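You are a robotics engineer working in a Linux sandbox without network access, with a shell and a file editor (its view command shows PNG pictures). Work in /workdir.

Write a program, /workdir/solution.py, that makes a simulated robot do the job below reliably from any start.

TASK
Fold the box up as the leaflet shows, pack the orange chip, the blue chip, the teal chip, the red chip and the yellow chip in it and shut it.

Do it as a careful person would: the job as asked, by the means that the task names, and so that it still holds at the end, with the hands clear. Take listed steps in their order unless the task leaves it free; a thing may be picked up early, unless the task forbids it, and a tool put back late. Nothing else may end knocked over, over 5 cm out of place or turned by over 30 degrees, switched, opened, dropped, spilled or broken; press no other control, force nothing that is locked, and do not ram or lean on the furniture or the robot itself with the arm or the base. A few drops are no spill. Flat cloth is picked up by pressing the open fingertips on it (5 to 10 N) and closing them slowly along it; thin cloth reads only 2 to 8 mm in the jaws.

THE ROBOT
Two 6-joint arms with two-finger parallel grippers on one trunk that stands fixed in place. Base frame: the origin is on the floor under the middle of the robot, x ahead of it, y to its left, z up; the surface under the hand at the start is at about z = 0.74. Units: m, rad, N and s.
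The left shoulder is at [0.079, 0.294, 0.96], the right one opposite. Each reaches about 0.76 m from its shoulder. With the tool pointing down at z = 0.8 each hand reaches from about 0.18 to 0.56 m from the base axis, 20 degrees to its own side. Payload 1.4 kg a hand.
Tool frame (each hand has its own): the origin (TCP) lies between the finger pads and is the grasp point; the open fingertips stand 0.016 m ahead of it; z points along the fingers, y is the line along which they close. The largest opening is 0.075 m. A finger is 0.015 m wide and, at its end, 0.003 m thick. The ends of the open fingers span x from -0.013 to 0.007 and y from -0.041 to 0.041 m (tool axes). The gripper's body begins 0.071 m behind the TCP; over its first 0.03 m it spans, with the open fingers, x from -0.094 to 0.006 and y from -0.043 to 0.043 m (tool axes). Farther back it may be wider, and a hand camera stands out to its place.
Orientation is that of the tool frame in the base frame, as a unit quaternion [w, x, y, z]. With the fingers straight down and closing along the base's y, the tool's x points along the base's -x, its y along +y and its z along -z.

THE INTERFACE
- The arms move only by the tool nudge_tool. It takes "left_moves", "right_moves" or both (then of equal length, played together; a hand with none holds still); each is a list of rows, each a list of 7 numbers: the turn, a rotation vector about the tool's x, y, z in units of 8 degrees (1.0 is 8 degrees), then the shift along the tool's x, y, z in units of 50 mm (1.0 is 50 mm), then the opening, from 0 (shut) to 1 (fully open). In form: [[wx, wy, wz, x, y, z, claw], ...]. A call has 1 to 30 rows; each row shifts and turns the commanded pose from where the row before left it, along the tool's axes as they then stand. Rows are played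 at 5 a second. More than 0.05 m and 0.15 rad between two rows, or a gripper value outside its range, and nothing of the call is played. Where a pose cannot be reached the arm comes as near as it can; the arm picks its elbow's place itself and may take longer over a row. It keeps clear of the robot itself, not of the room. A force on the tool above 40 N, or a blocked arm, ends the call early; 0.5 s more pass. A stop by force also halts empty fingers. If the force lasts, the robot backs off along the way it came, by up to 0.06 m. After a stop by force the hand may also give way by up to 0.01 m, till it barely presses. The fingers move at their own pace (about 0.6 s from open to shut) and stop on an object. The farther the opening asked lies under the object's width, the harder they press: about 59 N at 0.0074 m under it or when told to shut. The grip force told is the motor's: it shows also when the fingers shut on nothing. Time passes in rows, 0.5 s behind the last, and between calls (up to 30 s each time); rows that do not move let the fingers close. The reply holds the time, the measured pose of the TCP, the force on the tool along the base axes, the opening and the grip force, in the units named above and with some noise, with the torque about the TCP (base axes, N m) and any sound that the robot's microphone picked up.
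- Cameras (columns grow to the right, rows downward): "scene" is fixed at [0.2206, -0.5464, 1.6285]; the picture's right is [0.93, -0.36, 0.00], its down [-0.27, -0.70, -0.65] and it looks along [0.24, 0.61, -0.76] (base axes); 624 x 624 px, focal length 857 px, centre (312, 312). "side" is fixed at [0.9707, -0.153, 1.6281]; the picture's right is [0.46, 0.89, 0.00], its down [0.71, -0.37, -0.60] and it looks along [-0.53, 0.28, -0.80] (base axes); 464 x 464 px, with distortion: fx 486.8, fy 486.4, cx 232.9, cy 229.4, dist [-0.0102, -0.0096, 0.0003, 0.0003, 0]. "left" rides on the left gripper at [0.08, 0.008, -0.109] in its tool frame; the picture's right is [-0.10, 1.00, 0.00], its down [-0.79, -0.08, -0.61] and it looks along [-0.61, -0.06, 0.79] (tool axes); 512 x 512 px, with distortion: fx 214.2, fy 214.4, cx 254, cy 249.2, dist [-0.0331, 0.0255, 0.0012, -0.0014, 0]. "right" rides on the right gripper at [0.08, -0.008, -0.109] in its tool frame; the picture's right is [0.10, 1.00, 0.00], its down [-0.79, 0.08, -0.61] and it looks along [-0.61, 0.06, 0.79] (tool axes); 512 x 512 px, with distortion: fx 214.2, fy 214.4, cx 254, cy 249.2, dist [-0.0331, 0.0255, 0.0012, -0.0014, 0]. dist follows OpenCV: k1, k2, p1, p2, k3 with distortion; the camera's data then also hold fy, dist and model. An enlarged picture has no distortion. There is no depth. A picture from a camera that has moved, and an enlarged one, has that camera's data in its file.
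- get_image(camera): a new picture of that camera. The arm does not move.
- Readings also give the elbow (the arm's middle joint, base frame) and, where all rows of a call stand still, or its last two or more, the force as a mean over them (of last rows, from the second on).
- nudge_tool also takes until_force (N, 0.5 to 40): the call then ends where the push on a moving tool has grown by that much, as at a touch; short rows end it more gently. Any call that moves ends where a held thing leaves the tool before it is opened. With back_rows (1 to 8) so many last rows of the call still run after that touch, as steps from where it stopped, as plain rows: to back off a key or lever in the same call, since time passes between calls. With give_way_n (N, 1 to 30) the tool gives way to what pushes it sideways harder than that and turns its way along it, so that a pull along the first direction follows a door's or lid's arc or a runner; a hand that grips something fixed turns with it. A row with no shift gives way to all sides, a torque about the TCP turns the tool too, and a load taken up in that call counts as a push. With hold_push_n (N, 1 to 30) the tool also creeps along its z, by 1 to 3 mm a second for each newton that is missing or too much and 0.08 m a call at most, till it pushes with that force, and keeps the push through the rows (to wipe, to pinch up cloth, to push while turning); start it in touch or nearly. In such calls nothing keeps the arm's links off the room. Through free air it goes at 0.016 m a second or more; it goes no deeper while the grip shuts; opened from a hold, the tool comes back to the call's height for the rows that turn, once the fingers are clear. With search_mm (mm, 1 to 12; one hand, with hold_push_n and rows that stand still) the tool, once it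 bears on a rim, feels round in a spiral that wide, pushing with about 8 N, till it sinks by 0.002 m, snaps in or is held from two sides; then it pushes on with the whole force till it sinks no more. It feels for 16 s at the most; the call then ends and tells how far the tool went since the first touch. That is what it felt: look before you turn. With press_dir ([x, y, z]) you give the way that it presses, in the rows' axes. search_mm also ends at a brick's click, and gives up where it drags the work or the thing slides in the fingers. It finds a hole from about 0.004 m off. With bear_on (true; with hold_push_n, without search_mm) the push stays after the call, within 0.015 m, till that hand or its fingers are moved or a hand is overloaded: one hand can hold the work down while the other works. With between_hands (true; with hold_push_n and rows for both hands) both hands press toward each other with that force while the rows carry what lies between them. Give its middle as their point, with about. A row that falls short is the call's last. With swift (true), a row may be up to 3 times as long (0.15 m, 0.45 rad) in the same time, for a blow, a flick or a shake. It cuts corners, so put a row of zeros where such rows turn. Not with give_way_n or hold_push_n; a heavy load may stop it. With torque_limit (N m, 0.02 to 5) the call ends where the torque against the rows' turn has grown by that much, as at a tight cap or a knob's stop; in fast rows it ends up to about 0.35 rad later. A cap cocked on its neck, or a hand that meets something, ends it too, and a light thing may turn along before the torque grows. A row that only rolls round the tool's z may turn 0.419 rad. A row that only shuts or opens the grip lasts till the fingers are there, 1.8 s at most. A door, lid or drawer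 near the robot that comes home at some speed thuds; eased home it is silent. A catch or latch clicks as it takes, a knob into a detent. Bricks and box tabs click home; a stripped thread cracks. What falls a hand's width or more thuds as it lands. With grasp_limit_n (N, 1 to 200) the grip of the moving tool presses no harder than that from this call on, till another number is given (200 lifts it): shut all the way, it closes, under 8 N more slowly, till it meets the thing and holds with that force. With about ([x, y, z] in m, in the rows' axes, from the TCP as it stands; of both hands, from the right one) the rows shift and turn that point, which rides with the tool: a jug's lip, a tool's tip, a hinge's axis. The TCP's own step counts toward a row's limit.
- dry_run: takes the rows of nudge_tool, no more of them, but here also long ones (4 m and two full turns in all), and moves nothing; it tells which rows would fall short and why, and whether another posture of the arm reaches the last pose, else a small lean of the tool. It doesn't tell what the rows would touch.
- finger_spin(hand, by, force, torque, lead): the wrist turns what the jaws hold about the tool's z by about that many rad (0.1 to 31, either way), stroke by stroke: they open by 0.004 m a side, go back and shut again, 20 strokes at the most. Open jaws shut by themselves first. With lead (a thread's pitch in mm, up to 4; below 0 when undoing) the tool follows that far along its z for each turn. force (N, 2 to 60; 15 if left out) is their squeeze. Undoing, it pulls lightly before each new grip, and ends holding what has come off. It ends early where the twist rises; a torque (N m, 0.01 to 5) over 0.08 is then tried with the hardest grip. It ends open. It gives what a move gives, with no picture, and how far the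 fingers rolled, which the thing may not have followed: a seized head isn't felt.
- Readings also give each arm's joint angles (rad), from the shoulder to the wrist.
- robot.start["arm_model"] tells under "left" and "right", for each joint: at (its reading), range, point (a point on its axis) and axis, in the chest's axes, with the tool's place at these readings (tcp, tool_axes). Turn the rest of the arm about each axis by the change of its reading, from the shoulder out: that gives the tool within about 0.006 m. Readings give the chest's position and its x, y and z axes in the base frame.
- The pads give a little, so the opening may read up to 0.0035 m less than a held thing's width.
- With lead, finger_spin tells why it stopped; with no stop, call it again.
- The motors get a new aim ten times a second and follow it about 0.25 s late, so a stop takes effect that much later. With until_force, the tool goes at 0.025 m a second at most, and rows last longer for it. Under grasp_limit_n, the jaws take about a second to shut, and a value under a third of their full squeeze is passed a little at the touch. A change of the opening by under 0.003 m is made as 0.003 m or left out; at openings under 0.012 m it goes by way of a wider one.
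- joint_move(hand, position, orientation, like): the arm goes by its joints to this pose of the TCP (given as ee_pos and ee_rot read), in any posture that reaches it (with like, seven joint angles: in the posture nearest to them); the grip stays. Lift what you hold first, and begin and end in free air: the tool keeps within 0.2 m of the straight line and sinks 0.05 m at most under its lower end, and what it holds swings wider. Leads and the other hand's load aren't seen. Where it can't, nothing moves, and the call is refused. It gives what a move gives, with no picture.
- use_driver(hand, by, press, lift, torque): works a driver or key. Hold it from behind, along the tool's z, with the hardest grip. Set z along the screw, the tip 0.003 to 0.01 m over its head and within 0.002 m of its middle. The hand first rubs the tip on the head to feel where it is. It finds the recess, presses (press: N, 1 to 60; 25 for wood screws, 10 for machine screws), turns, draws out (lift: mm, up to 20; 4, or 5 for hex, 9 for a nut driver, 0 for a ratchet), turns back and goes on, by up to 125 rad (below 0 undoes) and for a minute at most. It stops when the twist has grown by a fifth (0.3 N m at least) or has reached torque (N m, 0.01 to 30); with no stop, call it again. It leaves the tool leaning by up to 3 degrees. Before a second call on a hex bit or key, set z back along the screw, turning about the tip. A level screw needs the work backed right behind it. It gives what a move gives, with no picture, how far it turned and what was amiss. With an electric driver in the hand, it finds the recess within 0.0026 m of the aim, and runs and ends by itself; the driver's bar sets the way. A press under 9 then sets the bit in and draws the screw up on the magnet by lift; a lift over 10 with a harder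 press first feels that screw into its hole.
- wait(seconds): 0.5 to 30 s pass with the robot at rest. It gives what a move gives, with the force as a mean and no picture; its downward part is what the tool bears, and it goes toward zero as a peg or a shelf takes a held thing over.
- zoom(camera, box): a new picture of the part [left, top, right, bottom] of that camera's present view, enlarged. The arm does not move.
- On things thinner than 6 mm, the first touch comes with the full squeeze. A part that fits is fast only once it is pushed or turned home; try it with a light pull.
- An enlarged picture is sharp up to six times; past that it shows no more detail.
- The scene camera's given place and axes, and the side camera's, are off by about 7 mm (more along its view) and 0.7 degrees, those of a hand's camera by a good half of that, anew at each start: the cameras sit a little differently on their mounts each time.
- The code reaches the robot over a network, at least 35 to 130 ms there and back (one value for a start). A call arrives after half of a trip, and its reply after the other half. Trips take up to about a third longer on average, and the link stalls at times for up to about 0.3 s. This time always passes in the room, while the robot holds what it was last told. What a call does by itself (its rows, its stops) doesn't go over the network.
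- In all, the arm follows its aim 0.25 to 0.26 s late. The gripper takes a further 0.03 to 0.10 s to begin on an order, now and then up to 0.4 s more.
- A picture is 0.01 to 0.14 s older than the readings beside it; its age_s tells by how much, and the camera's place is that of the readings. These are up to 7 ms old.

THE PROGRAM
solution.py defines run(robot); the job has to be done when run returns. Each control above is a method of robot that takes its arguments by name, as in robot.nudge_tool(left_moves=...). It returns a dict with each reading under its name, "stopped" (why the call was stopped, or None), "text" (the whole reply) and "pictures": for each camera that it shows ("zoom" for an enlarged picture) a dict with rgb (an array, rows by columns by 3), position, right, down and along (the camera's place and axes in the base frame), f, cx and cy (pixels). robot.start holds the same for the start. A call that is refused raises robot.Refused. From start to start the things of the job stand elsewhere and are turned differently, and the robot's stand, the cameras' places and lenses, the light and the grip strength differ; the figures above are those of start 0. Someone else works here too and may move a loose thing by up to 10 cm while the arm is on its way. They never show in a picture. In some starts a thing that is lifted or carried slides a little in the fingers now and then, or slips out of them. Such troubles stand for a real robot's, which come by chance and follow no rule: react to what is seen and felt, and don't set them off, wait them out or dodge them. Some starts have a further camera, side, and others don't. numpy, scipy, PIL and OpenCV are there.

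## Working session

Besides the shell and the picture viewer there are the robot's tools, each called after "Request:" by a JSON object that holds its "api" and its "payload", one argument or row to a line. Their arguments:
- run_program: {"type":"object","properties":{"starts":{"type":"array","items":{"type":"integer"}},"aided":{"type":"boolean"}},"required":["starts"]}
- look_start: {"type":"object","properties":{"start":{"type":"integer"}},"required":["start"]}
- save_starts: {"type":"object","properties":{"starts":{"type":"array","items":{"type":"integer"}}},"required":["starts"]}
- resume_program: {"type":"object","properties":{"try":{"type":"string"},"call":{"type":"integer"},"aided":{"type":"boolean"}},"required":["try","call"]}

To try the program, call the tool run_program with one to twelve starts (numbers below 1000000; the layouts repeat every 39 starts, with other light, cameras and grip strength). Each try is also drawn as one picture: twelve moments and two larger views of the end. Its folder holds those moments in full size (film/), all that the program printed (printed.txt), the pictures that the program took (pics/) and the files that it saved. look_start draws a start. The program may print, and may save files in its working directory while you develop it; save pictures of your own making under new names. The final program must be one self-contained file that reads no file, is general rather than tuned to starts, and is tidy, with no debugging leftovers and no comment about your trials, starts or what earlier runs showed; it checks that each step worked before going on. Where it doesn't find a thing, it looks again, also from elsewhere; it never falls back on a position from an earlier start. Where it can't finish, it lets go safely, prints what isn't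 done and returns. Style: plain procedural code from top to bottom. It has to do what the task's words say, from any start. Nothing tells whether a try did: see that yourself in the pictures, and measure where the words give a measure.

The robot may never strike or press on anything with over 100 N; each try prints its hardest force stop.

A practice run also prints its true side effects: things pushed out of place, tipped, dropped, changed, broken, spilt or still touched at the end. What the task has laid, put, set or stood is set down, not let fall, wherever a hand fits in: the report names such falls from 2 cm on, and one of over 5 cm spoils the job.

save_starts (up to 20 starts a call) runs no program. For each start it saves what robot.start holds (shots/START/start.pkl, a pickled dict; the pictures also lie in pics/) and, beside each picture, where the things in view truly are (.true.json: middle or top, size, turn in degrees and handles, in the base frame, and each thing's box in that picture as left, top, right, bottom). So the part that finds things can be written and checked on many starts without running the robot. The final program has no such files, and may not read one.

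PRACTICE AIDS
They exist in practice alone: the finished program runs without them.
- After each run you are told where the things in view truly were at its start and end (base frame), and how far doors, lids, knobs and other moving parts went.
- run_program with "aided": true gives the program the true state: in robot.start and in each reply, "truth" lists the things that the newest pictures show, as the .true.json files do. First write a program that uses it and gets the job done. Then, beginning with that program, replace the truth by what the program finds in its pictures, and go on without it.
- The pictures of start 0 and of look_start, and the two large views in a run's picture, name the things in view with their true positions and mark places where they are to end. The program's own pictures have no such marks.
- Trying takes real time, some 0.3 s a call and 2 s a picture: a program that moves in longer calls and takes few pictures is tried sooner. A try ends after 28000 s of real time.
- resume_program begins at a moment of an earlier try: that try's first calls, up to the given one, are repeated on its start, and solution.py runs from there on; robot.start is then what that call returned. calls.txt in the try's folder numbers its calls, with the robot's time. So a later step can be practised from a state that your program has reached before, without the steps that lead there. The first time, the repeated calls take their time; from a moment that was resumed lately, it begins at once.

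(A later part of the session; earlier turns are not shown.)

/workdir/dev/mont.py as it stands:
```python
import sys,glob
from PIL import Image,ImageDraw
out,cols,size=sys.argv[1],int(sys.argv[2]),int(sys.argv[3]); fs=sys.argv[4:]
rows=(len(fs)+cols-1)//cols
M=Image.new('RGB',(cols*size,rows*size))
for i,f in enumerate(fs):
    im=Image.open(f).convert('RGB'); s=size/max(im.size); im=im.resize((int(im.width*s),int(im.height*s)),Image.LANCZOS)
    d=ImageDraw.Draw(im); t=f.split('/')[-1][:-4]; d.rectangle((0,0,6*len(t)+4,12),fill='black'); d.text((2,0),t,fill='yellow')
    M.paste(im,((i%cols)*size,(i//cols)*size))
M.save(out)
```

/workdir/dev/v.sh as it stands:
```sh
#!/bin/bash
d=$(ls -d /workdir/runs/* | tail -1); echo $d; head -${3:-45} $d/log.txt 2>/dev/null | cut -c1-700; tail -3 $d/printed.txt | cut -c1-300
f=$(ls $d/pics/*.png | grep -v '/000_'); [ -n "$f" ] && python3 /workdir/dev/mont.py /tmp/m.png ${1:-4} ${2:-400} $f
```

Request:
{"api": "run_program", "payload": {
  "starts": [12],
  "aided": true
}}

```text
start 12: the program ran to its end; ended at 224 s after 99 calls; force stops 2, the hardest at 40 N; side effects: none; picture: runs/035_start12/film.png
truly, at the start (base frame, m): box middle [0.392, 0.09, 0.741], turned 3.0 degrees; orange chip middle [0.257, -0.189, 0.757], turned -89.0 degrees; box inside top [0.392, 0.092, 0.743], turned 3.0 degrees; blue chip middle [0.297, -0.281, 0.757], turned -94.0 degrees; teal chip middle [0.345, -0.193, 0.757], turned -92.0 degrees; red chip middle [0.385, -0.284, 0.757], turned -88.0 degrees; yellow chip middle [0.433, -0.196, 0.757], turned -95.0 degrees; chip board middle [0.343, -0.238, 0.744], turned -92.0 degrees; box left front ear middle [0.278, -0.011, 0.741], turned to -0.0 degrees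 (shut 90.0, open 0.0); box left side middle [0.273, 0.083, 0.741], turned to 0.0 degrees (shut 90.0, open 0.0); box front wall middle [0.397, -0.002, 0.741], turned to -0.0 degrees (shut 90.0, open 0.0); box wall top middle [0.398, -0.028, 0.741], turned to -0.0 degrees (shut 90.0, open 0.0); box inner wall middle [0.4, -0.053, 0.741], turned to 0.0 degrees (shut 90.0, open 0.0); box left back ear middle [0.268, 0.174, 0.741], turned to 0.0 degrees (shut 90.0, open 0.0); yellow cloth middle [0.461, -0.409, 0.757], its own corners [[0.449, -0.427, 0.754], [0.337, -0.405, 0.749], [0.501, -0.349, 0.741], [0.576, -0.455, 0.741]], 28% lying open; box back wall middle [0.386, 0.182, 0.741], turned to -0.0 degrees (shut 90.0, open 0.0)
truly, at the end (base frame, m): box middle [0.381, 0.245, 0.742], turned 9.0 degrees; orange chip middle [0.257, -0.189, 0.757], turned -89.0 degrees; box inside top [0.38, 0.246, 0.743], turned 9.0 degrees; blue chip middle [0.297, -0.281, 0.757], turned -94.0 degrees; teal chip middle [0.345, -0.193, 0.757], turned -92.0 degrees; red chip middle [0.385, -0.284, 0.757], turned -88.0 degrees; yellow chip middle [0.433, -0.196, 0.757], turned -95.0 degrees; box right side middle [0.498, 0.263, 0.746], turned to 10.2 degrees (shut 90.0, open 0.0); box right back ear middle [0.484, 0.353, 0.746], turned to 0.8 degrees (shut 90.0, open 0.0); box right front ear middle [0.512, 0.17, 0.746], turned to 0.9 degrees (shut 90.0, open 0.0); box back wall middle [0.366, 0.335, 0.741], turned to -0.0 degrees (shut 90.0, open 0.0); box front wall middle [0.395, 0.154, 0.742], turned to 0.5 degrees (shut 90.0, open 0.0); box wall top middle [0.399, 0.128, 0.742], turned to -0.0 degrees (shut 90.0, open 0.0); box inner wall middle [0.403, 0.103, 0.742], turned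 to -0.0 degrees (shut 90.0, open 0.0); box right lid wing middle [0.46, 0.44, 0.742], turned to 0.7 degrees (shut 90.0, open 0.0); chip board middle [0.343, -0.238, 0.744], turned -92.0 degrees
truly, parts that move: box left front ear turns from 90 (shut) to 0 (open) degrees: -0 at the start, -0.7 to -0 on the way, -0.7 at the end; box left side turns from 90 (shut) to 0 (open) degrees: 0 at the start, 0 to 134.4 on the way, 79.1 at the end; box front wall turns from 90 (shut) to 0 (open) degrees: -0 at the start, -0 to 0.9 on the way, 0.5 at the end; box wall top turns from 90 (shut) to 0 (open) degrees: -0 at the start, -0 to -0 on the way, -0 at the end; box inner wall turns from 90 (shut) to 0 (open) degrees: 0 at the start, 0 to 0 on the way, -0 at the end; box left back ear turns from 90 (shut) to 0 (open) degrees: 0 at the start, -0.6 to 0.4 on the way, -0.5 at the end; box back wall turns from 90 (shut) to 0 (open) degrees: -0 at the start, -0 to 0.8 on the way, -0 at the end; box right side turns from 90 (shut) to 0 (open) degrees: 0 at the start, 0 to 63.4 on the way, 10.2 at the end
```

```bash
cd /workdir/dev; ./v.sh 4 400
```

```text
/workdir/runs/035_start12
trim [-0.    0.18  0.31 -0.56  0.28 -0.49]
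box [0.442 0.25 ] 9.0
trim [-0.11  0.16  0.11 -0.64  0.29  0.17]
roll left side 0/g70/G0/N22 0/g59/G7/N21 27:37/g54/G8/N24 rest 12.8 [0.44 0.25]
trim [ 0.07  0.01  0.38 -0.67  0.09 -0.47]
roll left side 13/g74/G0/N23 13/g67/G0/N21 35:64/g53/G5/N20 rest 28.2 [0.442 0.25 ]
trim [ 0.23  0.04  0.43 -0.75  0.52  0.51]
   > stopped in row 1 (left hand): the force on the tool passed its limit at 40 N (the readings are from after the stop); the commanded pose is now the measured one
stop 54.5s err [-22.3  -3.  -12.4] [  6. -36.  -0.] F [-2. -1.  5.] gap 63.2 3.8 stopped in row 1 (left hand): the force on the tool passed its limit at 40 N (the readings are from after the stop); the commanded pose is now the measured one Lside=29 box [0.441, 0.25, 0.741] 9 tilt 0
roll left side 28/g75/G0/N22 28/g68/G0/N21 36:29/g63/G4/N5 88/g40/G3/N18 102/g26/G0/N17 128/g6/G4/N13 125/g7/G0/N15 held 125/g7/G0/N16 rest 72.0 [0.444 0.251]
trim [-0.06 -0.15 -0.04 -0.7   0.16 -0.61]
roll left side 72/g50/G0/N22 72/g41/G0/N21 36:134/g14/G3/N12 134/g8/G5/N12 134/g8/G5/N14 held 134/g8/G5/N14 rest 79.9 [0.443 0.252]
trim [ 0.06 -0.26  0.14 -0.67  0.31  0.42]
box [0.356 0.25 ] 8.0
trim [ 0.21 -0.21  0.16 -0.77 -0.18 -0.49]
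roll right side 0/g70/G0/N24 2/g61/G20/N24 27:42/g57/G5/N26 rest 16.0 [0.357 0.25 ]
trim [-0.09 -0.02 -0.22 -1.   -0.12  0.46]
roll right side -0/g75/G0/N24 0/g68/G5/N24 35:7/g31/G0/N20 rest 7.3 [0.365 0.248]
trim [ 0.08 -0.   -0.45 -0.16 -0.13 -0.14]
roll right side 7/g74/G0/N24 10/g70/G14/N23 35:63/g58/G6/N23 rest 28.1 [0.366 0.248]
trim [ 0.12 -0.01  0.2  -1.35 -0.29  0.04]
roll right side 0/g75/G0/N27 0/g68/G3/N27 36:10/g23/G0/N21 10/g8/G0/N18 10/g7/G0/N22 held 10/g7/G0/N20 rest 10.4 [0.371 0.246]
trim [ 0.01  0.1  -0.46 -0.75 -0.23 -0.48]
   > stopped in row 2 (left hand): the force on the tool passed its limit at 40 N (the readings are from after the stop); the commanded pose is now the measured one
stop 216.4s err [ 2.5  0.6 -1.8] [ 0. -0.  0.] F [-1.  1.  4.] gap 69.3 1.8 stopped in row 2 (left hand): the force on the tool passed its limit at 40 N (the readings are from after the stop); the commanded pose is now the measured one Rbackear=1 Rfrontear=1 frontwall=1 Rlidwing=1 Lside=79 box [0.378, 0.245, 0.741] 9 tilt 0
roll right side 0/g75/G0/N27 -0/g69/G2/N4 35:10/g22/G0/N18 rest 10.2 [0.381 0.245]
```

```bash
cd /workdir; ls dev; ls runs | tail -5
```

```text
b.sh
base.py
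cal12.pkl
cal37.pkl
dbg.py
e1.py
e2.py
e3.py
e4.py
g.py
h.py
kin.py
mkcal.py
mont.py
mv.py
mv0.py
mv_old.py
see.py
v.sh
031_start12
032_start12
033_start12
034_start12
035_start12
```

```bash
cd /workdir/dev; cat base.py kin.py
```

```text
import math
import numpy as np
import cv2
from scipy.spatial.transform import Rotation

TABLE = 0.74
CARD = 0.003
UP = np.array([0.0, 0.0, 1.0])


def unit(v):
    v = np.asarray(v, float)
    return v / np.linalg.norm(v)


def turn(vec):
    return cv2.Rodrigues(np.asarray(vec, float))[0]


def turn_of(R):
    return Rotation.from_matrix(R).as_rotvec()


def frame(R=np.eye(3), p=(0, 0, 0)):
    T = np.eye(4)
    T[:3, :3], T[:3, 3] = R, p
    return T


def inverse(T):
    return frame(T[:3, :3].T, -T[:3, :3].T @ T[:3, 3])


def apply(T, pts):
    return np.asarray(pts, float) @ T[:3, :3].T + T[:3, 3]


def hinge(point, axis, angle):
    R = turn(np.asarray(axis, float) * angle)
    return frame(R, point - R @ point)


def flat_pose(x, y, yaw, z=TABLE + CARD / 2):
    return frame(turn(UP * yaw), (x, y, z))


def read_pose(reply, hand):
    w, x, y, z = reply[hand + "_ee_rot"]
    return frame(Rotation.from_quat([x, y, z, w]).as_matrix(), reply[hand + "_ee_pos"])


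def make_panels():
    """name: (parent, point on the crease, crease axis, outline); the flat blank in m, x right, y to the lid."""
    def whole(half):
        return half + [(-x, y) for x, y in half[::-1]]
    panels = {
        "base": (None, (0, 0), (1, 0), whole([(96.5, -69), (96.5, 69)])),
        "front": ("base", (0, -69), (-1, 0), whole([(97.9, -114.2), (97.9, -76), (96.5, -69)])),
        "top": ("front", (0, -114.2), (-1, 0), whole([(93.3, -120.9), (93.6, -114.2)])),
        "inner": ("top", (0, -120.9), (-1, 0), whole([(35.2, -162.5), (37, -165.5), (68.8, -165.5), (70.6, -162.5),
                                                      (90.9, -162.5), (93.3, -120.9)])),
        "back": ("base", (0, 69), (1, 0), whole([(96.5, 69), (96.5, 114)])),
        "lid": ("back", (0, 114), (1, 0), whole([(92.5, 114), (92.5, 242.2)])),
        "flap": ("lid", (0, 242.2), (1, 0), whole([(87.3, 242.2), (75.8, 278.8)])),
    }
    for tag, s in (("R", 1), ("L", -1)):
        def own(pts):
            return [(s * x, y) for x, y in pts][::s]
        panels["side" + tag] = ("base", (s * 96.5, 0), (0, -s), own([(96.5, -65.8), (141.5, -65.8), (141.5, 65.8), (96.5, 65.8)]))
        panels["fear" + tag] = ("side" + tag, (0, -65.6), (-1, 0),
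                                own([(99.8, -123.4), (129.4, -123.4), (139.4, -103.8), (139.4, -65.6), (99.8, -65.6)]))
        panels["bear" + tag] = ("side" + tag, (0, 65.6), (1, 0),
                                own([(99.8, 65.6), (139.6, 65.6), (139.6, 98.1), (129.6, 117.9), (99.8, 117.9)]))
        panels["wing" + tag] = ("lid", (s * 92.3, 0), (0, -s),
                                own([(92.3, 120.2), (99, 121.7), (106.5, 127), (114.1, 135), (129.3, 162.1), (129.3, 221.1), (92.3, 235.5)]))
    return {n: (par, np.r_[pt, 0] / 1000, np.r_[ax, 0.0], np.array(poly) / 1000) for n, (par, pt, ax, poly) in panels.items()}


PANELS = make_panels()
CREASES = [n for n in PANELS if n != "base"]
SLOTS = [np.array([(s * 34.7, -64.2), (s * 71.6, -64.2), (s * 71.6, -59.8), (s * 34.7, -59.8)][::-s]) / 1000 for s in (1, -1)]


def panel_frames(pose, angles):
    """For each panel, the map from flat-blank coordinates to the base frame."""
    out = {}
    for name, (parent, point, axis, _) in PANELS.items():
        out[name] = pose if parent is None else out[parent] @ hinge(point, axis, angles.get(name, 0.0))
    return out


def camera_pose(pic):
    R = np.array([pic["right"], pic["down"], pic["along"]], float).T
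    u, _, vt = np.linalg.svd(R)
    return frame(u @ vt, pic["position"])


def project(pic, pts):
    """Pixel (column, row) of points given in the camera's own axes."""
    z = np.maximum(pts[..., 2], 1e-3)
    x, y = pts[..., 0] / z, pts[..., 1] / z
    if "dist" in pic:
        k1, k2, p1, p2, k3 = pic["dist"]
        x, y = np.clip(x, -2, 2), np.clip(y, -2, 2)
        r2 = x * x + y * y
        g = 1 + r2 * (k1 + r2 * (k2 + r2 * k3))
        x, y = x * g + 2 * p1 * x * y + p2 * (r2 + 2 * x * x), y * g + p1 * (r2 + 2 * y * y) + 2 * p2 * x * y
    return np.stack([pic["cx"] - 0.5 + pic["f"] * x, pic["cy"] - 0.5 + pic.get("fy", pic["f"]) * y], -1)


def arm_pose(model, q):
    """Tool pose in the chest's axes for seven joint readings, and each joint's present point and axis."""
    T, joints = np.eye(4), []
    for at, point, axis, angle in zip(model["at"], model["point"], model["axis"], q):
        point, axis = np.array(point), np.array(axis)
        if axis.any():
            axis = unit(axis)
            joints.append((apply(T, point), T[:3, :3] @ axis))
            T = T @ hinge(point, axis, angle - at)
    u, _, vt = np.linalg.svd(np.array(model["tool_axes"]).T)
    return T @ frame(u @ vt, model["tcp"]), joints


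def tool_axes(heading, pitch=0.0, lean=0.0):
    """Fingers down with the camera looking toward heading; pitch swings the tips that way, lean to its left."""
    down = np.array([[-1.0, 0, 0], [0, 1, 0], [0, 0, -1]])
    return turn(UP * heading) @ turn([lean, 0, 0]) @ turn([0, -pitch, 0]) @ down
D = math.radians
SHOULDER = {"left": np.array([0.06, 0.3, 0.96]), "right": np.array([0.06, -0.3, 0.96])}
LOW = np.array([-2.55, -1.5, 0.12, -1.52, 0.06, -2.04])
HIGH = np.array([2.55, 2.03, 3.03, 1.52, 3.08, 2.04])
# The arm at joint angles HOME, from its shoulder: a point on each axis, the axis, and the tool.
HOME = np.array([0, 0, 1, 1, 1, 0]) * math.pi / 2
JOINTS = np.array([[[0, 0, 0], [0, 0, -1]], [[0.02, 0, 0], [0, 1, 0]], [[0.02, 0, 0.264], [0, 1, 0]],
                   [[0.265, 0, 0.324], [0, 1, 0]], [[0.265, 0, 0.25], [1, 0, 0]], [[0.265, 0, 0.25], [0, 0, 1]]])
TOOL = frame(np.diag([-1.0, 1, -1]), (0.221, 0, 0.0837))


def fk(hand, q):
    """Tool pose for six joint angles, and each joint's present point and axis."""
    T, joints = frame(p=SHOULDER[hand]), []
    for (point, axis), angle in zip(JOINTS, q - HOME):
        joints.append((apply(T, point), T[:3, :3] @ axis))
        T = T @ hinge(point, axis, angle)
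    return T @ TOOL, joints


def ik(hand, T):
    """Joint angles for a tool pose, elbow up; None where it is too far."""
    w = apply(T, (-0.044, 0, -0.1663)) - SHOULDER[hand]
    az = math.atan2(w[1], w[0])
    R = turn(UP * -az) @ T[:3, :3]
    pitch, lean = math.atan2(R[0, 2], -R[2, 2]), math.asin(np.clip(R[1, 2], -1, 1))
    x, z = math.hypot(w[0], w[1]) - 0.02 - 0.074 * math.sin(pitch), w[2] + 0.074 * math.cos(pitch)
    upper, fore, kink = 0.264, math.hypot(0.245, 0.06), math.atan2(0.06, 0.245)
    c = (x * x + z * z - upper ** 2 - fore ** 2) / (2 * upper * fore)
    if abs(c) >= 1:
        return None
    bend = math.acos(c)
    q2 = math.atan2(x, z) - math.atan2(fore * math.sin(bend), upper + fore * math.cos(bend))
    rest = turn([-lean, 0, 0]) @ turn([0, pitch, 0]) @ R
    return np.array([-az, q2, bend + kink, math.pi - pitch - q2 - bend - kink, math.pi / 2 + lean, math.atan2(-rest[0, 1], rest[1, 1])])
```

```bash
cd /workdir/dev; cat mv.py g.py e4.py; cat b.sh v.sh
```

```text
import pickle, os, re
S = {}
IDX = [0, 1, 3, 4, 5, 6]
CHEST = frame(p=(0, 0, 0.96))
SAG = np.radians([0, 0.04, 0.1, 0.6, 0.4, 0])
def log(*a):
    with open("log.txt", "a") as f: print(*a, file=f)

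def setup(robot):
    n = os.getcwd().split("start")[-1]
    cal = pickle.load(open(f"/workdir/dev/cal{n}.pkl", "rb"))
    st = robot.start
    S.update(robot=robot, last=st, model=cal["model"], off=cal["off"], shift=cal["shift"], mount=cal["mount"], fixed=cal["fixed"], aim={h: read_pose(st, h) for h in ("left", "right")},
             claw={h: float(np.clip(st[h+"_finger_gap"]/0.075 if st[h+"_grip_force"]<5 else 0,0,1)) for h in ("left", "right")}, log=[])
    S["trim"] = {h: np.zeros(6) for h in S["aim"]}
    if st["time"] > 0:
        for h in S["aim"]: sync(h)
    if "own" not in cal: S["off"]["right"] = S["off"]["right"] * [-1, 1, 1, 1, -1, -1]

def sag(T, J):
    masses = [(1.47, (J[1][0] + J[2][0]) / 2, 2), (0.98, (J[2][0] + J[3][0]) / 2, 3), (0.87, J[4][0], 4), (0.7, apply(T, [-.04, 0, -.1]), 6)]
    m = np.array([sum(w * (p - p0) for w, p, k in masses if j < k) for j, (p0, a) in enumerate(J)]); a = np.array([a for p, a in J])
    return SAG * -9.81 * (a[:, 0] * m[:, 1] - a[:, 1] * m[:, 0])

def true_pose(hand, r=None):
    q = ik(hand, read_pose(r or S["last"], hand))
    return S["shift"][hand] @ fk(hand, q + S["off"][hand] + sag(*fk(hand, q)))[0]

SOFT = np.array([.0038, .0035, .005, .06, .057, .1])
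def to_aim(hand, T, load=None):
    q = ik(hand, inverse(S["shift"][hand]) @ T)
    if q is None: raise RuntimeError(f"too far {hand} {T[:3, 3].round(3)}")
    A, J = fk(hand, q)
    give = 0 if load is None else SOFT * [np.cross(apply(A, load[1]) - p, load[0]) @ a for p, a in J]
    q = q - S["off"][hand] - sag(A, J) - give + S["trim"][hand]
    if (q < LOW).any() or (q > HIGH).any(): raise RuntimeError(f"out of reach {hand} {T[:3, 3].round(3)} {q.round(2)}")
    return fk(hand, q)[0]

def rows_to(hand, a, b, c0, c1, step, swing):
    qa, qb = ik(hand, a), ik(hand, b)
    n = max(1, math.ceil(np.linalg.norm(b[:3, 3] - a[:3, 3]) / step), math.ceil(np.linalg.norm(turn_of(a[:3, :3].T @ b[:3, :3])) / swing))
    if n > 3 and qa is not None: n = max(n, math.ceil(abs(qb - qa).max() / swing))
    while True:
        Ts = [frame(fk(hand, qa + (qb - qa) * t)[0][:3, :3], a[:3, 3] + (b[:3, 3] - a[:3, 3]) * t) for t in np.arange(1, n + 1) / n]
        if all(np.linalg.norm(turn_of(p[:3, :3].T @ q[:3, :3])) < .148 for p, q in zip([a] + Ts, Ts)): break
        n += 1
    return [(T, c0 + (c1 - c0) * (k + 1) / n) for k, T in enumerate(Ts)]

def move(hand, poses, gap=None, load=None, step=0.03, swing=0.12, **kw):
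    if isinstance(poses, np.ndarray): poses = [poses]
    claws = [g / .075 for g in gap] if isinstance(gap, (list, tuple, np.ndarray)) else [S["claw"][hand] if gap is None else gap / .075] * len(poses)
    path, a, c = [], S["aim"][hand], claws[0]
    for b, c1, ld in zip(poses, claws, load if isinstance(load, list) else [load] * len(poses)):
        b = to_aim(hand, b, ld); pass
        path += rows_to(hand, a, b, c, c1, step, swing); a, c = b, c1
    S.setdefault("goal", {})[hand] = poses[-1]
    for i in range(0, len(path), 30):
        rows, a = [], S["aim"][hand]
        for b, c in path[i:i + 30]:
            d = inverse(a) @ b
            rows.append([*map(float, turn_of(d[:3, :3]) / math.radians(8)), *map(float, d[:3, 3] / 0.05), float(np.clip(c,0,1))]); a = b
        r = S["last"] = S["robot"].nudge_tool(**{hand + "_moves": rows}, **kw)
        S["aim"][hand], S["claw"][hand] = a, float(np.clip(c,0,1))
        note = " ".join(l for l in r["text"].split("\n") if l and not re.match(r"(stops so|time|left_|right_|chest|truth|\w+ joints allow)", l))
        if note: log("   >", note[:200])
        if r["stopped"] or "out of reach" in r["text"]:
            S["aim"][hand] = read_pose(r, hand); tell("stop", hand); S["stops"] = S.get("stops", 0) + 1
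            if S["stops"] > 1: raise RuntimeError("too many stops")
            break
    return r

def settle(hand, T, gap=None):
    """Go to T in free air and trim away what the joints' friction leaves of the error."""
    S["trim"][hand] = np.zeros(6); r = move(hand, [T] * 2, gap)
    S["trim"][hand] = e = ik(hand, S["aim"][hand]) - ik(hand, read_pose(r, hand))
    if S.get("verbose"): log("trim", np.degrees(e).round(2))
    return move(hand, T, gap)

def sync(hand):
    r = S["last"]; q = r[hand + "_ee_rot"]
    S["robot"].joint_move(hand=hand, position=r[hand + "_ee_pos"], orientation=q, like=r[hand + "_joint angles"])

def snap(cam, tag=""):
    r = S["robot"].get_image(camera=cam)
    S["log"].append(dict(tag=tag, cam=cam, pic=r["pictures"][cam], state={k: v for k, v in S["last"].items() if k != "pictures"}, truth=r.get("truth")))
    return r["pictures"][cam]

def zoom_on(cam, P, half):
    p = S["fixed"][cam]
    c = apply(inverse(camera_pose(p)), P); u, v = project(p, c); h = max(p["f"] * half / c[2], 20); n = p["rgb"].shape[0]
    u, v = np.clip([u, v], h, n - h)
    return S["robot"].zoom(camera=cam, box=[int(u - h), int(v - h), int(u + h), int(v + h)])

def zoom_hand(hand, box=(130, 110, 380, 360)):
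    return S["robot"].zoom(camera=hand, box=list(box))

def dump():
    pickle.dump(dict(log=S["log"], start=S["robot"].start), open("log.pkl", "wb"))

def true_box(r):
    b = [t for t in r["truth"] if t["name"] == "box"][0]
    return flat_pose(*b["centre"][:2], math.radians(b["yaw"]))

def tell(tag, hand="left", r=None):
    T = true_pose(hand); r0 = S["last"]; r = r or r0
    parts = " ".join(f'{t["name"][4:].replace("left ","L").replace("right ","R").replace(" ","")}={t["now"]:.0f}' for t in r.get("truth", []) if "now" in t and abs(t["now"]) > .5)
    b = [f'box {t["centre"]} {t["yaw"]:.0f} tilt {t["tilt"]}' for t in r.get("truth", []) if t["name"] == "box"]
    G = S.get("goal", {}).get(hand, T)
    log(tag, f'{r0["time"]}s', "err", np.round((T[:3, 3] - G[:3, 3]) * 1000, 1), np.degrees(turn_of(T[:3,:3]@G[:3,:3].T)).round(0), "F", np.round(r0.get(hand + "_mean force", r0[hand + "_contact_force"]),0), "gap", round(r0[hand + "_finger_gap"]*1000,1), r0[hand+"_grip_force"], r0["stopped"] or "", parts, *b, *[l for l in r0["text"].split("\n") if "sound" in l or "hear" in l])
TIP = 0.016
def lifted(T, dz): return frame(T[:3, :3], T[:3, 3] + [0, 0, dz])
def back(T, d): return T @ frame(p=(0, 0, -d))
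def wrap(a): return (a + math.pi) % (2 * math.pi) - math.pi
def yaw_of(B): return math.atan2(B[1, 0], B[0, 0])
ANG = {}
def angle(name):
    for t in S["last"]["truth"]:
        if "now" in t: ANG[t["name"][4:]] = t["now"]
    return ANG.get(name, float("nan"))
def box():
    for t in S["last"]["truth"]:
        if t["name"] == "box": S["box"] = flat_pose(*t["centre"][:2], math.radians(t["yaw"])); S["tilt"] = t["tilt"]
    return S["box"]
def peek(P, half=.05, cam="side"):
    S["last"] = dict(S["last"], truth=zoom_on(cam, P, half)["truth"])
def crease(B, x, y, out): return B @ frame(turn(UP * D(out)), (x, y, 0))
def radial(p, h="left"): return math.atan2(p[1] - (.3 if h == "left" else -.3), p[0] - .06)
def best_side(C, h="left"): return 1 if math.sin(radial(C[:3, 3], h) - yaw_of(C)) > 0 else -1
def astride(C, side, d, psi, g, dz=0):
    """Inner fingertip d inside the crease on the card, hand rolled inward by psi."""
    R = turn([0, -psi, 0]) @ tool_axes(side * math.pi / 2)
    return C @ frame(R, np.array([-d + g / 2 * math.cos(psi), 0, CARD / 2 + dz + g / 2 * math.sin(psi)]) - R[:, 2] * TIP)
def st(name, h="left"):
    r = S["last"]; box()
    return f'{angle(name):.0f}/g{r[h + "_finger_gap"]*1000:.0f}/G{r[h + "_grip_force"]:.0f}/N{r[h + "_contact_force"][2]:.0f}' + (f'/tilt{S["tilt"]}' if S["tilt"] else "")
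def slide(goal, at=(0, .03, 0), h="left", N=12):
    B = box(); dy = wrap(yaw_of(goal) - yaw_of(B)); p0, p1 = apply(B, at), apply(goal, at)
    hd = (radial(p0) + radial(p1)) / 2 - dy / 2; way = unit(p1 - p0)
    def pose(t, dz=0): return frame(tool_axes(hd + dy * t), p0 + (p1 - p0) * t + UP * (CARD / 2 + TIP + dz))
    move(h, pose(0, .04), .07); settle(h, pose(0, .008)); tip = (.004, 0, TIP)
    move(h, [pose(0, -.001)] * 2); move(h, [pose(0)] * 2 + [pose(t) for t in np.linspace(0, 1, 6)] + [pose(1)] * 2, load=[(N * UP, tip)] * 2 + [(N * UP - .4 * N * way, tip)] * 8, step=.012, swing=.06)
    move(h, [pose(1), pose(1, .05)]); B = box(); log("box", B[:2, 3], math.degrees(yaw_of(B)))
def inner_tip(s, g, N, share=1): return (N * UP, (.004, s * g * (share - .5), TIP))
def land(h, C, s, d, psi, g, N, share):
    T = astride(C, s, d, psi, g)
    move(h, lifted(T, .05), g); settle(h, lifted(T, .006))
    move(h, [lifted(T, -.001)] * 2 + [T] * 3, load=[None, None] + [inner_tip(s, g, N * k, share) for k in (.5, 1, 1)])
def roll(name, place, L, top, th, G=8, end=None, hold=0, h="left", side=None, dmax=.03):
    C = crease(box(), *place); s = side or best_side(C); out = []; th = D(max(th, 0)); span = L * math.cos(th)
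    N = float(np.interp(np.linalg.norm((C[:3, 3] - SHOULDER[h])[:2]), (.25, .35), (16, 21)))
    low = max(0, 1 - L * math.sin(th) / .005); d = min(.069 - span, .018 if low else dmax)
    g = d + span + .006; psi0 = -low * CARD / g; share = 1 - .35 * low
    land(h, C, s, d, psi0, g, N, share); out.append(st(name))
    slip = .002 + .004 * low; gs = [g - .003, g - .006, g - .006 - slip]
    r = move(h, [astride(C, s, dd, psi0, x) for dd, x in zip((d, d, d - slip), gs)], gs, inner_tip(s, g, N, share)); out.append(st(name))
    d -= slip; depth = L * math.sin(th - psi0) - d * math.sin(psi0)
    def gap(psi): return d * math.cos(psi) + math.sqrt(max(L * L - (depth + d * math.sin(psi)) ** 2, (.55 * L) ** 2))
    part = np.r_[psi0, psi0 + D(2), np.arange(psi0 + D(5), D(top) - .03, D(5)), D(top)]; psi = part[-1]
    move(h, [astride(C, s, d, psi, gap(psi)) for psi in part], 0, [inner_tip(s, g, N, share)] + [inner_tip(s, gap(psi), N) for psi in part[1:]], grasp_limit_n=G); out.append(f"{top}:" + st(name))
    g = S["last"][h + "_finger_gap"]
    if end:
        for k in range(8):
            g0 = g; move(h, [astride(C, s, d, psi, max(g - .004, end))] * 2, end, inner_tip(s, g, N), grasp_limit_n=10); g = S["last"][h + "_finger_gap"]; out.append(st(name))
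            if g0 - g < .001: break
        if hold and g < .025: S["last"] = S["robot"].wait(seconds=hold); out.append("held " + st(name))
    gs = np.linspace(g, .075, 5)[1:]
    move(h, [astride(C, s, d, psi, g) for g in gs], gs, [inner_tip(s, g, N * k) for g, k in zip(gs, (.8, .6, .4, .2))], grasp_limit_n=200)
    move(h, [astride(C, s, d, psi / 2, .075, .012), astride(C, s, d, 0, .075, .04), astride(C, s, d, 0, .075, .07)], .075)
    log("roll", name, *out, "rest", angle(name), box()[:2, 3].round(3)); S["stops"] = 0
def curl(name, place, L, want=75, **kw):
    peek(crease(box(), *place)[:3, 3])
    for k in range(5):
        th = angle(name)
        if th < 4: roll(name, place, L, 27, th)
        elif th < 22: roll(name, place, L, 35, th)
        elif th < want: roll(name, place, L, 36, th, end=.008, hold=15, **kw)
def place_box(x, y, yaw=0, at=(0, .03, 0)):
    for k in range(3):
        B = box(); dp = np.array([x, y]) - B[:2, 3]; da = wrap(D(yaw) - yaw_of(B))
        if np.linalg.norm(dp) < .025: return
        slide(flat_pose(*(B[:2, 3] + 1.15 * dp), yaw_of(B)), at)
def run(robot):
    setup(robot); box(); S["verbose"] = 1
    place_box(.44, .25); curl("left side", (-.0965, 0, 180), .045)
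    place_box(.345, .25); curl("right side", (.0965, 0, 0), .045)
    peek(box()[:3, 3], .15); peek(box()[:3, 3], .15, "scene")
#!/bin/bash
cd /workdir/dev; for f in "$@"; do cat $f.py; echo; echo; done > ../solution.py; python3 -m py_compile ../solution.py
#!/bin/bash
d=$(ls -d /workdir/runs/* | tail -1); echo $d; head -${3:-45} $d/log.txt 2>/dev/null | cut -c1-700; tail -3 $d/printed.txt | cut -c1-300
f=$(ls $d/pics/*.png | grep -v '/000_'); [ -n "$f" ] && python3 /workdir/dev/mont.py /tmp/m.png ${1:-4} ${2:-400} $f
```

```bash
cd /workdir; ls start0/pics shots/12 shots/12/pics; cat dev/see.py; cat dev/mkcal.py; cat dev/e1.py
```

```text
shots/12:
pics
start.pkl

shots/12/pics:
000_left.json
000_left.png
000_left.true.json
000_right.json
000_right.png
000_right.true.json
000_scene.json
000_scene.png
000_scene.true.json
000_side.json
000_side.png
000_side.true.json

start0/pics:
000_left.json
000_left.png
000_right.json
000_right.png
000_scene.json
000_scene.png
000_side.json
000_side.png
def outline_samples(spacing=0.004):
    """Points along the cut edges and creases of every panel: (panel, x, y, outward x, outward y, is a crease)."""
    names, out = list(PANELS), []
    for k, (name, (parent, point, axis, poly)) in enumerate(PANELS.items()):
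        lines = [(point, axis)] if parent else []
        kids = [(p, a, q) for par, p, a, q in PANELS.values() if par == name]
        for ring in [poly] + (SLOTS if name == "base" else []):
            for a, b in zip(ring, np.roll(ring, -1, 0)):
                length = np.linalg.norm(b - a)
                along = (b - a) / length
                n = int(length / spacing + 0.3)
                for t in (np.arange(n) + 0.5) / max(n, 1):
                    p = a + (b - a) * t
                    fold = -1
                    for j, other in enumerate(names):
                        par, pt, ax, q = PANELS[other]
                        if par and (other == name or par == name) and abs(along @ ax[:2]) > 0.99:
                            d = p - pt[:2]
                            if abs(d[0] * ax[1] - d[1] * ax[0]) < 0.0005 and abs(cv2.pointPolygonTest(np.float32(q * 1000), tuple(p * 1000), True)) < 0.6:
                                fold = j
                    out.append((k, *p, along[1], -along[0], fold))
    return np.array(out)


SAMPLES = outline_samples()
NAMES = list(PANELS)
CHAIN = np.zeros((len(NAMES), len(NAMES)), bool)
for _k, _name in enumerate(NAMES):
    if PANELS[_name][0]:
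        CHAIN[_k] = CHAIN[NAMES.index(PANELS[_name][0])]
        CHAIN[_k, _k] = True


def colour_planes(pic):
    """Log brightness and two log colour ratios of a picture."""
    if "planes" not in pic:
        g = np.log(cv2.GaussianBlur(pic["rgb"].astype(np.float32), (0, 0), 0.7) + 8)
        pic["planes"] = np.dstack([g.mean(2), g[..., 2] - g[..., 0], g[..., 1] - g[..., 0]])
    return pic["planes"]


def inside(poly, pts):
    x, y = pts[:, :1], pts[:, 1:2]
    (x0, y0), (x1, y1) = poly.T, np.roll(poly, -1, 0).T
    cross = ((y0 > y) != (y1 > y)) & (x < (x1 - x0) * (y - y0) / (y1 - y0 + 1e-12) + x0)
    return cross.sum(1) % 2 == 1


def sample_grid(img, uv):
    return cv2.remap(img, uv[..., 0].astype(np.float32), uv[..., 1].astype(np.float32), cv2.INTER_LINEAR, borderMode=cv2.BORDER_REPLICATE)


def fit_flat(pic, cam, box, ranges=(28, 20, 14, 9, 6, 4, 3, 2), prior=(0.1, 0.02)):
    """Camera pose that lays the flat blank's outline on the picture."""
    s = SAMPLES[SAMPLES[:, 5] < 0]
    pts = apply(box, np.c_[s[:, 1:3], np.full(len(s), CARD / 2)])
    out = np.c_[s[:, 3:5], np.zeros(len(s))] @ box[:3, :3].T
    probe = s[:, 1:3] + 0.008 * s[:, 3:5]
    free = ~np.any([inside(p[3], probe) for p in PANELS.values()], 0)
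    planes, size, cam0 = colour_planes(pic), pic["rgb"].shape[0], cam
    for reach in ranges:
        c = apply(inverse(cam), pts)
        uv = project(pic, c)
        side = np.cross(UP, out) @ cam[:3, :3]
        t = project(pic, c + 0.001 * side) - uv
        n = np.c_[t[:, 1], -t[:, 0]] / (np.linalg.norm(t, axis=1, keepdims=True) + 1e-9)
        n *= np.sign(np.sum(n * (project(pic, c + 0.001 * out @ cam[:3, :3]) - uv), 1))[:, None]
        ok = (c[:, 2] > 0.03) & (uv.min(1) > 4) & (uv.max(1) < size - 5) & (free | (reach <= 3))
        if ok.sum() < 20:
            return cam, 0, 0
        c, uv, n = c[ok], uv[ok], n[ok]
        w = 3 if reach > 6 else 1
        steps = np.arange(-reach - w, reach + w + 0.1, 0.5)
        prof = sample_grid(planes, uv[:, None] + steps[None, :, None] * n[:, None])
        k = 2 * w
        cum = np.cumsum(prof, 1)
        inner = (cum[:, k:-k] - prof[:, k:-k] - np.concatenate([np.zeros_like(cum[:, :1]), cum[:, :-2 * k - 1]], 1)) / k
        outer = (cum[:, 2 * k:] - cum[:, k:-k]) / k
        d = inner - outer
        level = np.percentile(planes[::4, ::4, 0], 70)
        score = np.clip(d[..., 1], 0, .35) + (0.5 * np.clip(d[..., 0], 0, .6) if reach <= 6 else 0)
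        score = score + 0.02 * (d[..., 1] + d[..., 0])
        score *= inner[..., 0] > level - 0.6
        if reach > 6:
            score *= outer[..., 0] > level - 0.8
        score *= np.exp(-0.5 * (steps[k:-k] / (1.5 * reach)) ** 2)
        best = score.argmax(1)
        off, top = steps[k:-k][best], score.max(1)
        good = top > 0.08
        J = np.stack([np.sum(n * (project(pic, c + 1e-5 * v) - uv), 1) / 1e-5 for v in np.eye(3)], 1)
        J = np.c_[np.cross(J, c), -J]
        x = np.zeros(6)
        e0 = inverse(cam0) @ cam
        e0 = np.r_[turn_of(e0[:3, :3]), e0[:3, 3]]
        P = np.diag(1 / np.repeat(prior, 3) ** 2)
        for scale in (1, 0.6, 0.4, 0.3, 0.25):
            sig = max(scale * reach, 0.6)
            wt = good / (1 + ((off - J @ x) / sig) ** 2) ** 2 / (2 * sig) ** 2
            x = np.linalg.solve(J.T @ (J * wt[:, None]) + P, J.T @ (wt * off) - P @ e0)
        cam = cam @ frame(turn(x[:3]), x[3:])
    hit = good & (abs(off - J @ x) < 1.0)
    return cam, hit.sum(), ok.sum()
import sys
for f in 'base mv_old see dbg'.split(): exec(open(f'/workdir/dev/{f}.py').read())
from scipy.optimize import least_squares
run=sys.argv[1]; L=pickle.load(open(f'/workdir/runs/{run}/log.pkl','rb')); st=L['start']; B=true_box(st); S['model']=st['arm_model']
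cal=dict(model=st['arm_model'],off={},shift={},mount={},fixed={c:st['pictures'][c] for c in('scene','side')})
for hand in ('left','right'):
    m=st['arm_model'][hand]; M0=inverse(read_pose(st,hand))@camera_pose(st['pictures'][hand]); R=[]
    for e in L['log']:
        if e['cam']!=hand: continue
        c0=camera_pose(e['pic']); c,h,n=fit_flat(e['pic'],c0,B)
        if h>150: q=ik(hand,c0@inverse(M0),e['state'][hand+'_joint angles'])[0]; R.append((q,sag(m,q),c))
    def f(x):
        out=[]
        for q,g,c in R:
            q2=q.copy(); q2[IDX]+=x[:6]+g; T=CHEST@arm_pose(m,q2)[0]
            Tt=B@frame(turn(UP*x[14]),[x[12],x[13],0])@inverse(B)@c@inverse(frame(turn(x[6:9]),x[9:12])@M0)
            out.append(np.r_[np.degrees(turn_of(Tt[:3,:3]@T[:3,:3].T))*3,(Tt[:3,3]-T[:3,3])*1000])
        return np.r_[np.ravel(out),x[:6]/.05,x[6:9]/.01,x[9:12]/.004,x[12:14]/.01,x[14]/.005]
    s=least_squares(f,np.zeros(15),loss='cauchy'); o=s.fun[:len(R)*6].reshape(-1,6)
    print(hand,'mad deg',np.median(abs(o[:,:3]),0)/3,'mm',np.median(abs(o[:,3:]),0),'off',np.degrees(s.x[:6]),'mnt',np.degrees(s.x[6:9]),s.x[9:12]*1000,s.x[12:]*1000)
    cal['shift'][hand]=inverse(B@frame(turn(UP*s.x[14]),[s.x[12],s.x[13],0])@inverse(B))
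    cal['off'][hand]=s.x[:6]; cal['mount'][hand]=frame(turn(s.x[6:9]),s.x[9:12])@M0
pickle.dump(cal,open(f'/workdir/dev/cal{run.split("start")[-1]}.pkl','wb'))
def run(robot):
    setup(robot); B = true_box(robot.start); rng = np.random.default_rng(1); D = math.radians
    move("right", frame(tool_axes(0), (0.3, -0.3, 0.95)))
    for hand in ("left", "right"):
        sh = np.array([0.06, 0.3 if hand == "left" else -0.3])
        for i in range(22):
            for k in range(50):
                p = apply(B, [rng.uniform(-.1, .1), rng.uniform(-.13, .2), rng.uniform(.04, .14)])
                az = math.atan2(*(p[:2] - sh)[::-1])
                T = frame(tool_axes(az + D(rng.uniform(-90, 90)), D(rng.uniform(-30, 35)), D(rng.uniform(-30, 30))), p)
                d = inverse(S["aim"][hand]) @ T
                if np.linalg.norm(p[:2] - sh) > .52: continue
                r = robot.dry_run(**{hand + "_moves": [[*map(float, turn_of(d[:3, :3]) / D(8)), *map(float, d[:3, 3] / .05), 1]]})
                if "short" not in r["text"]: break
            move(hand, [T, T, T], 1); tell(i, hand); snap(hand)
        move(hand, frame(tool_axes(0), (0.3, sh[1], 0.95)))
    dump()
```

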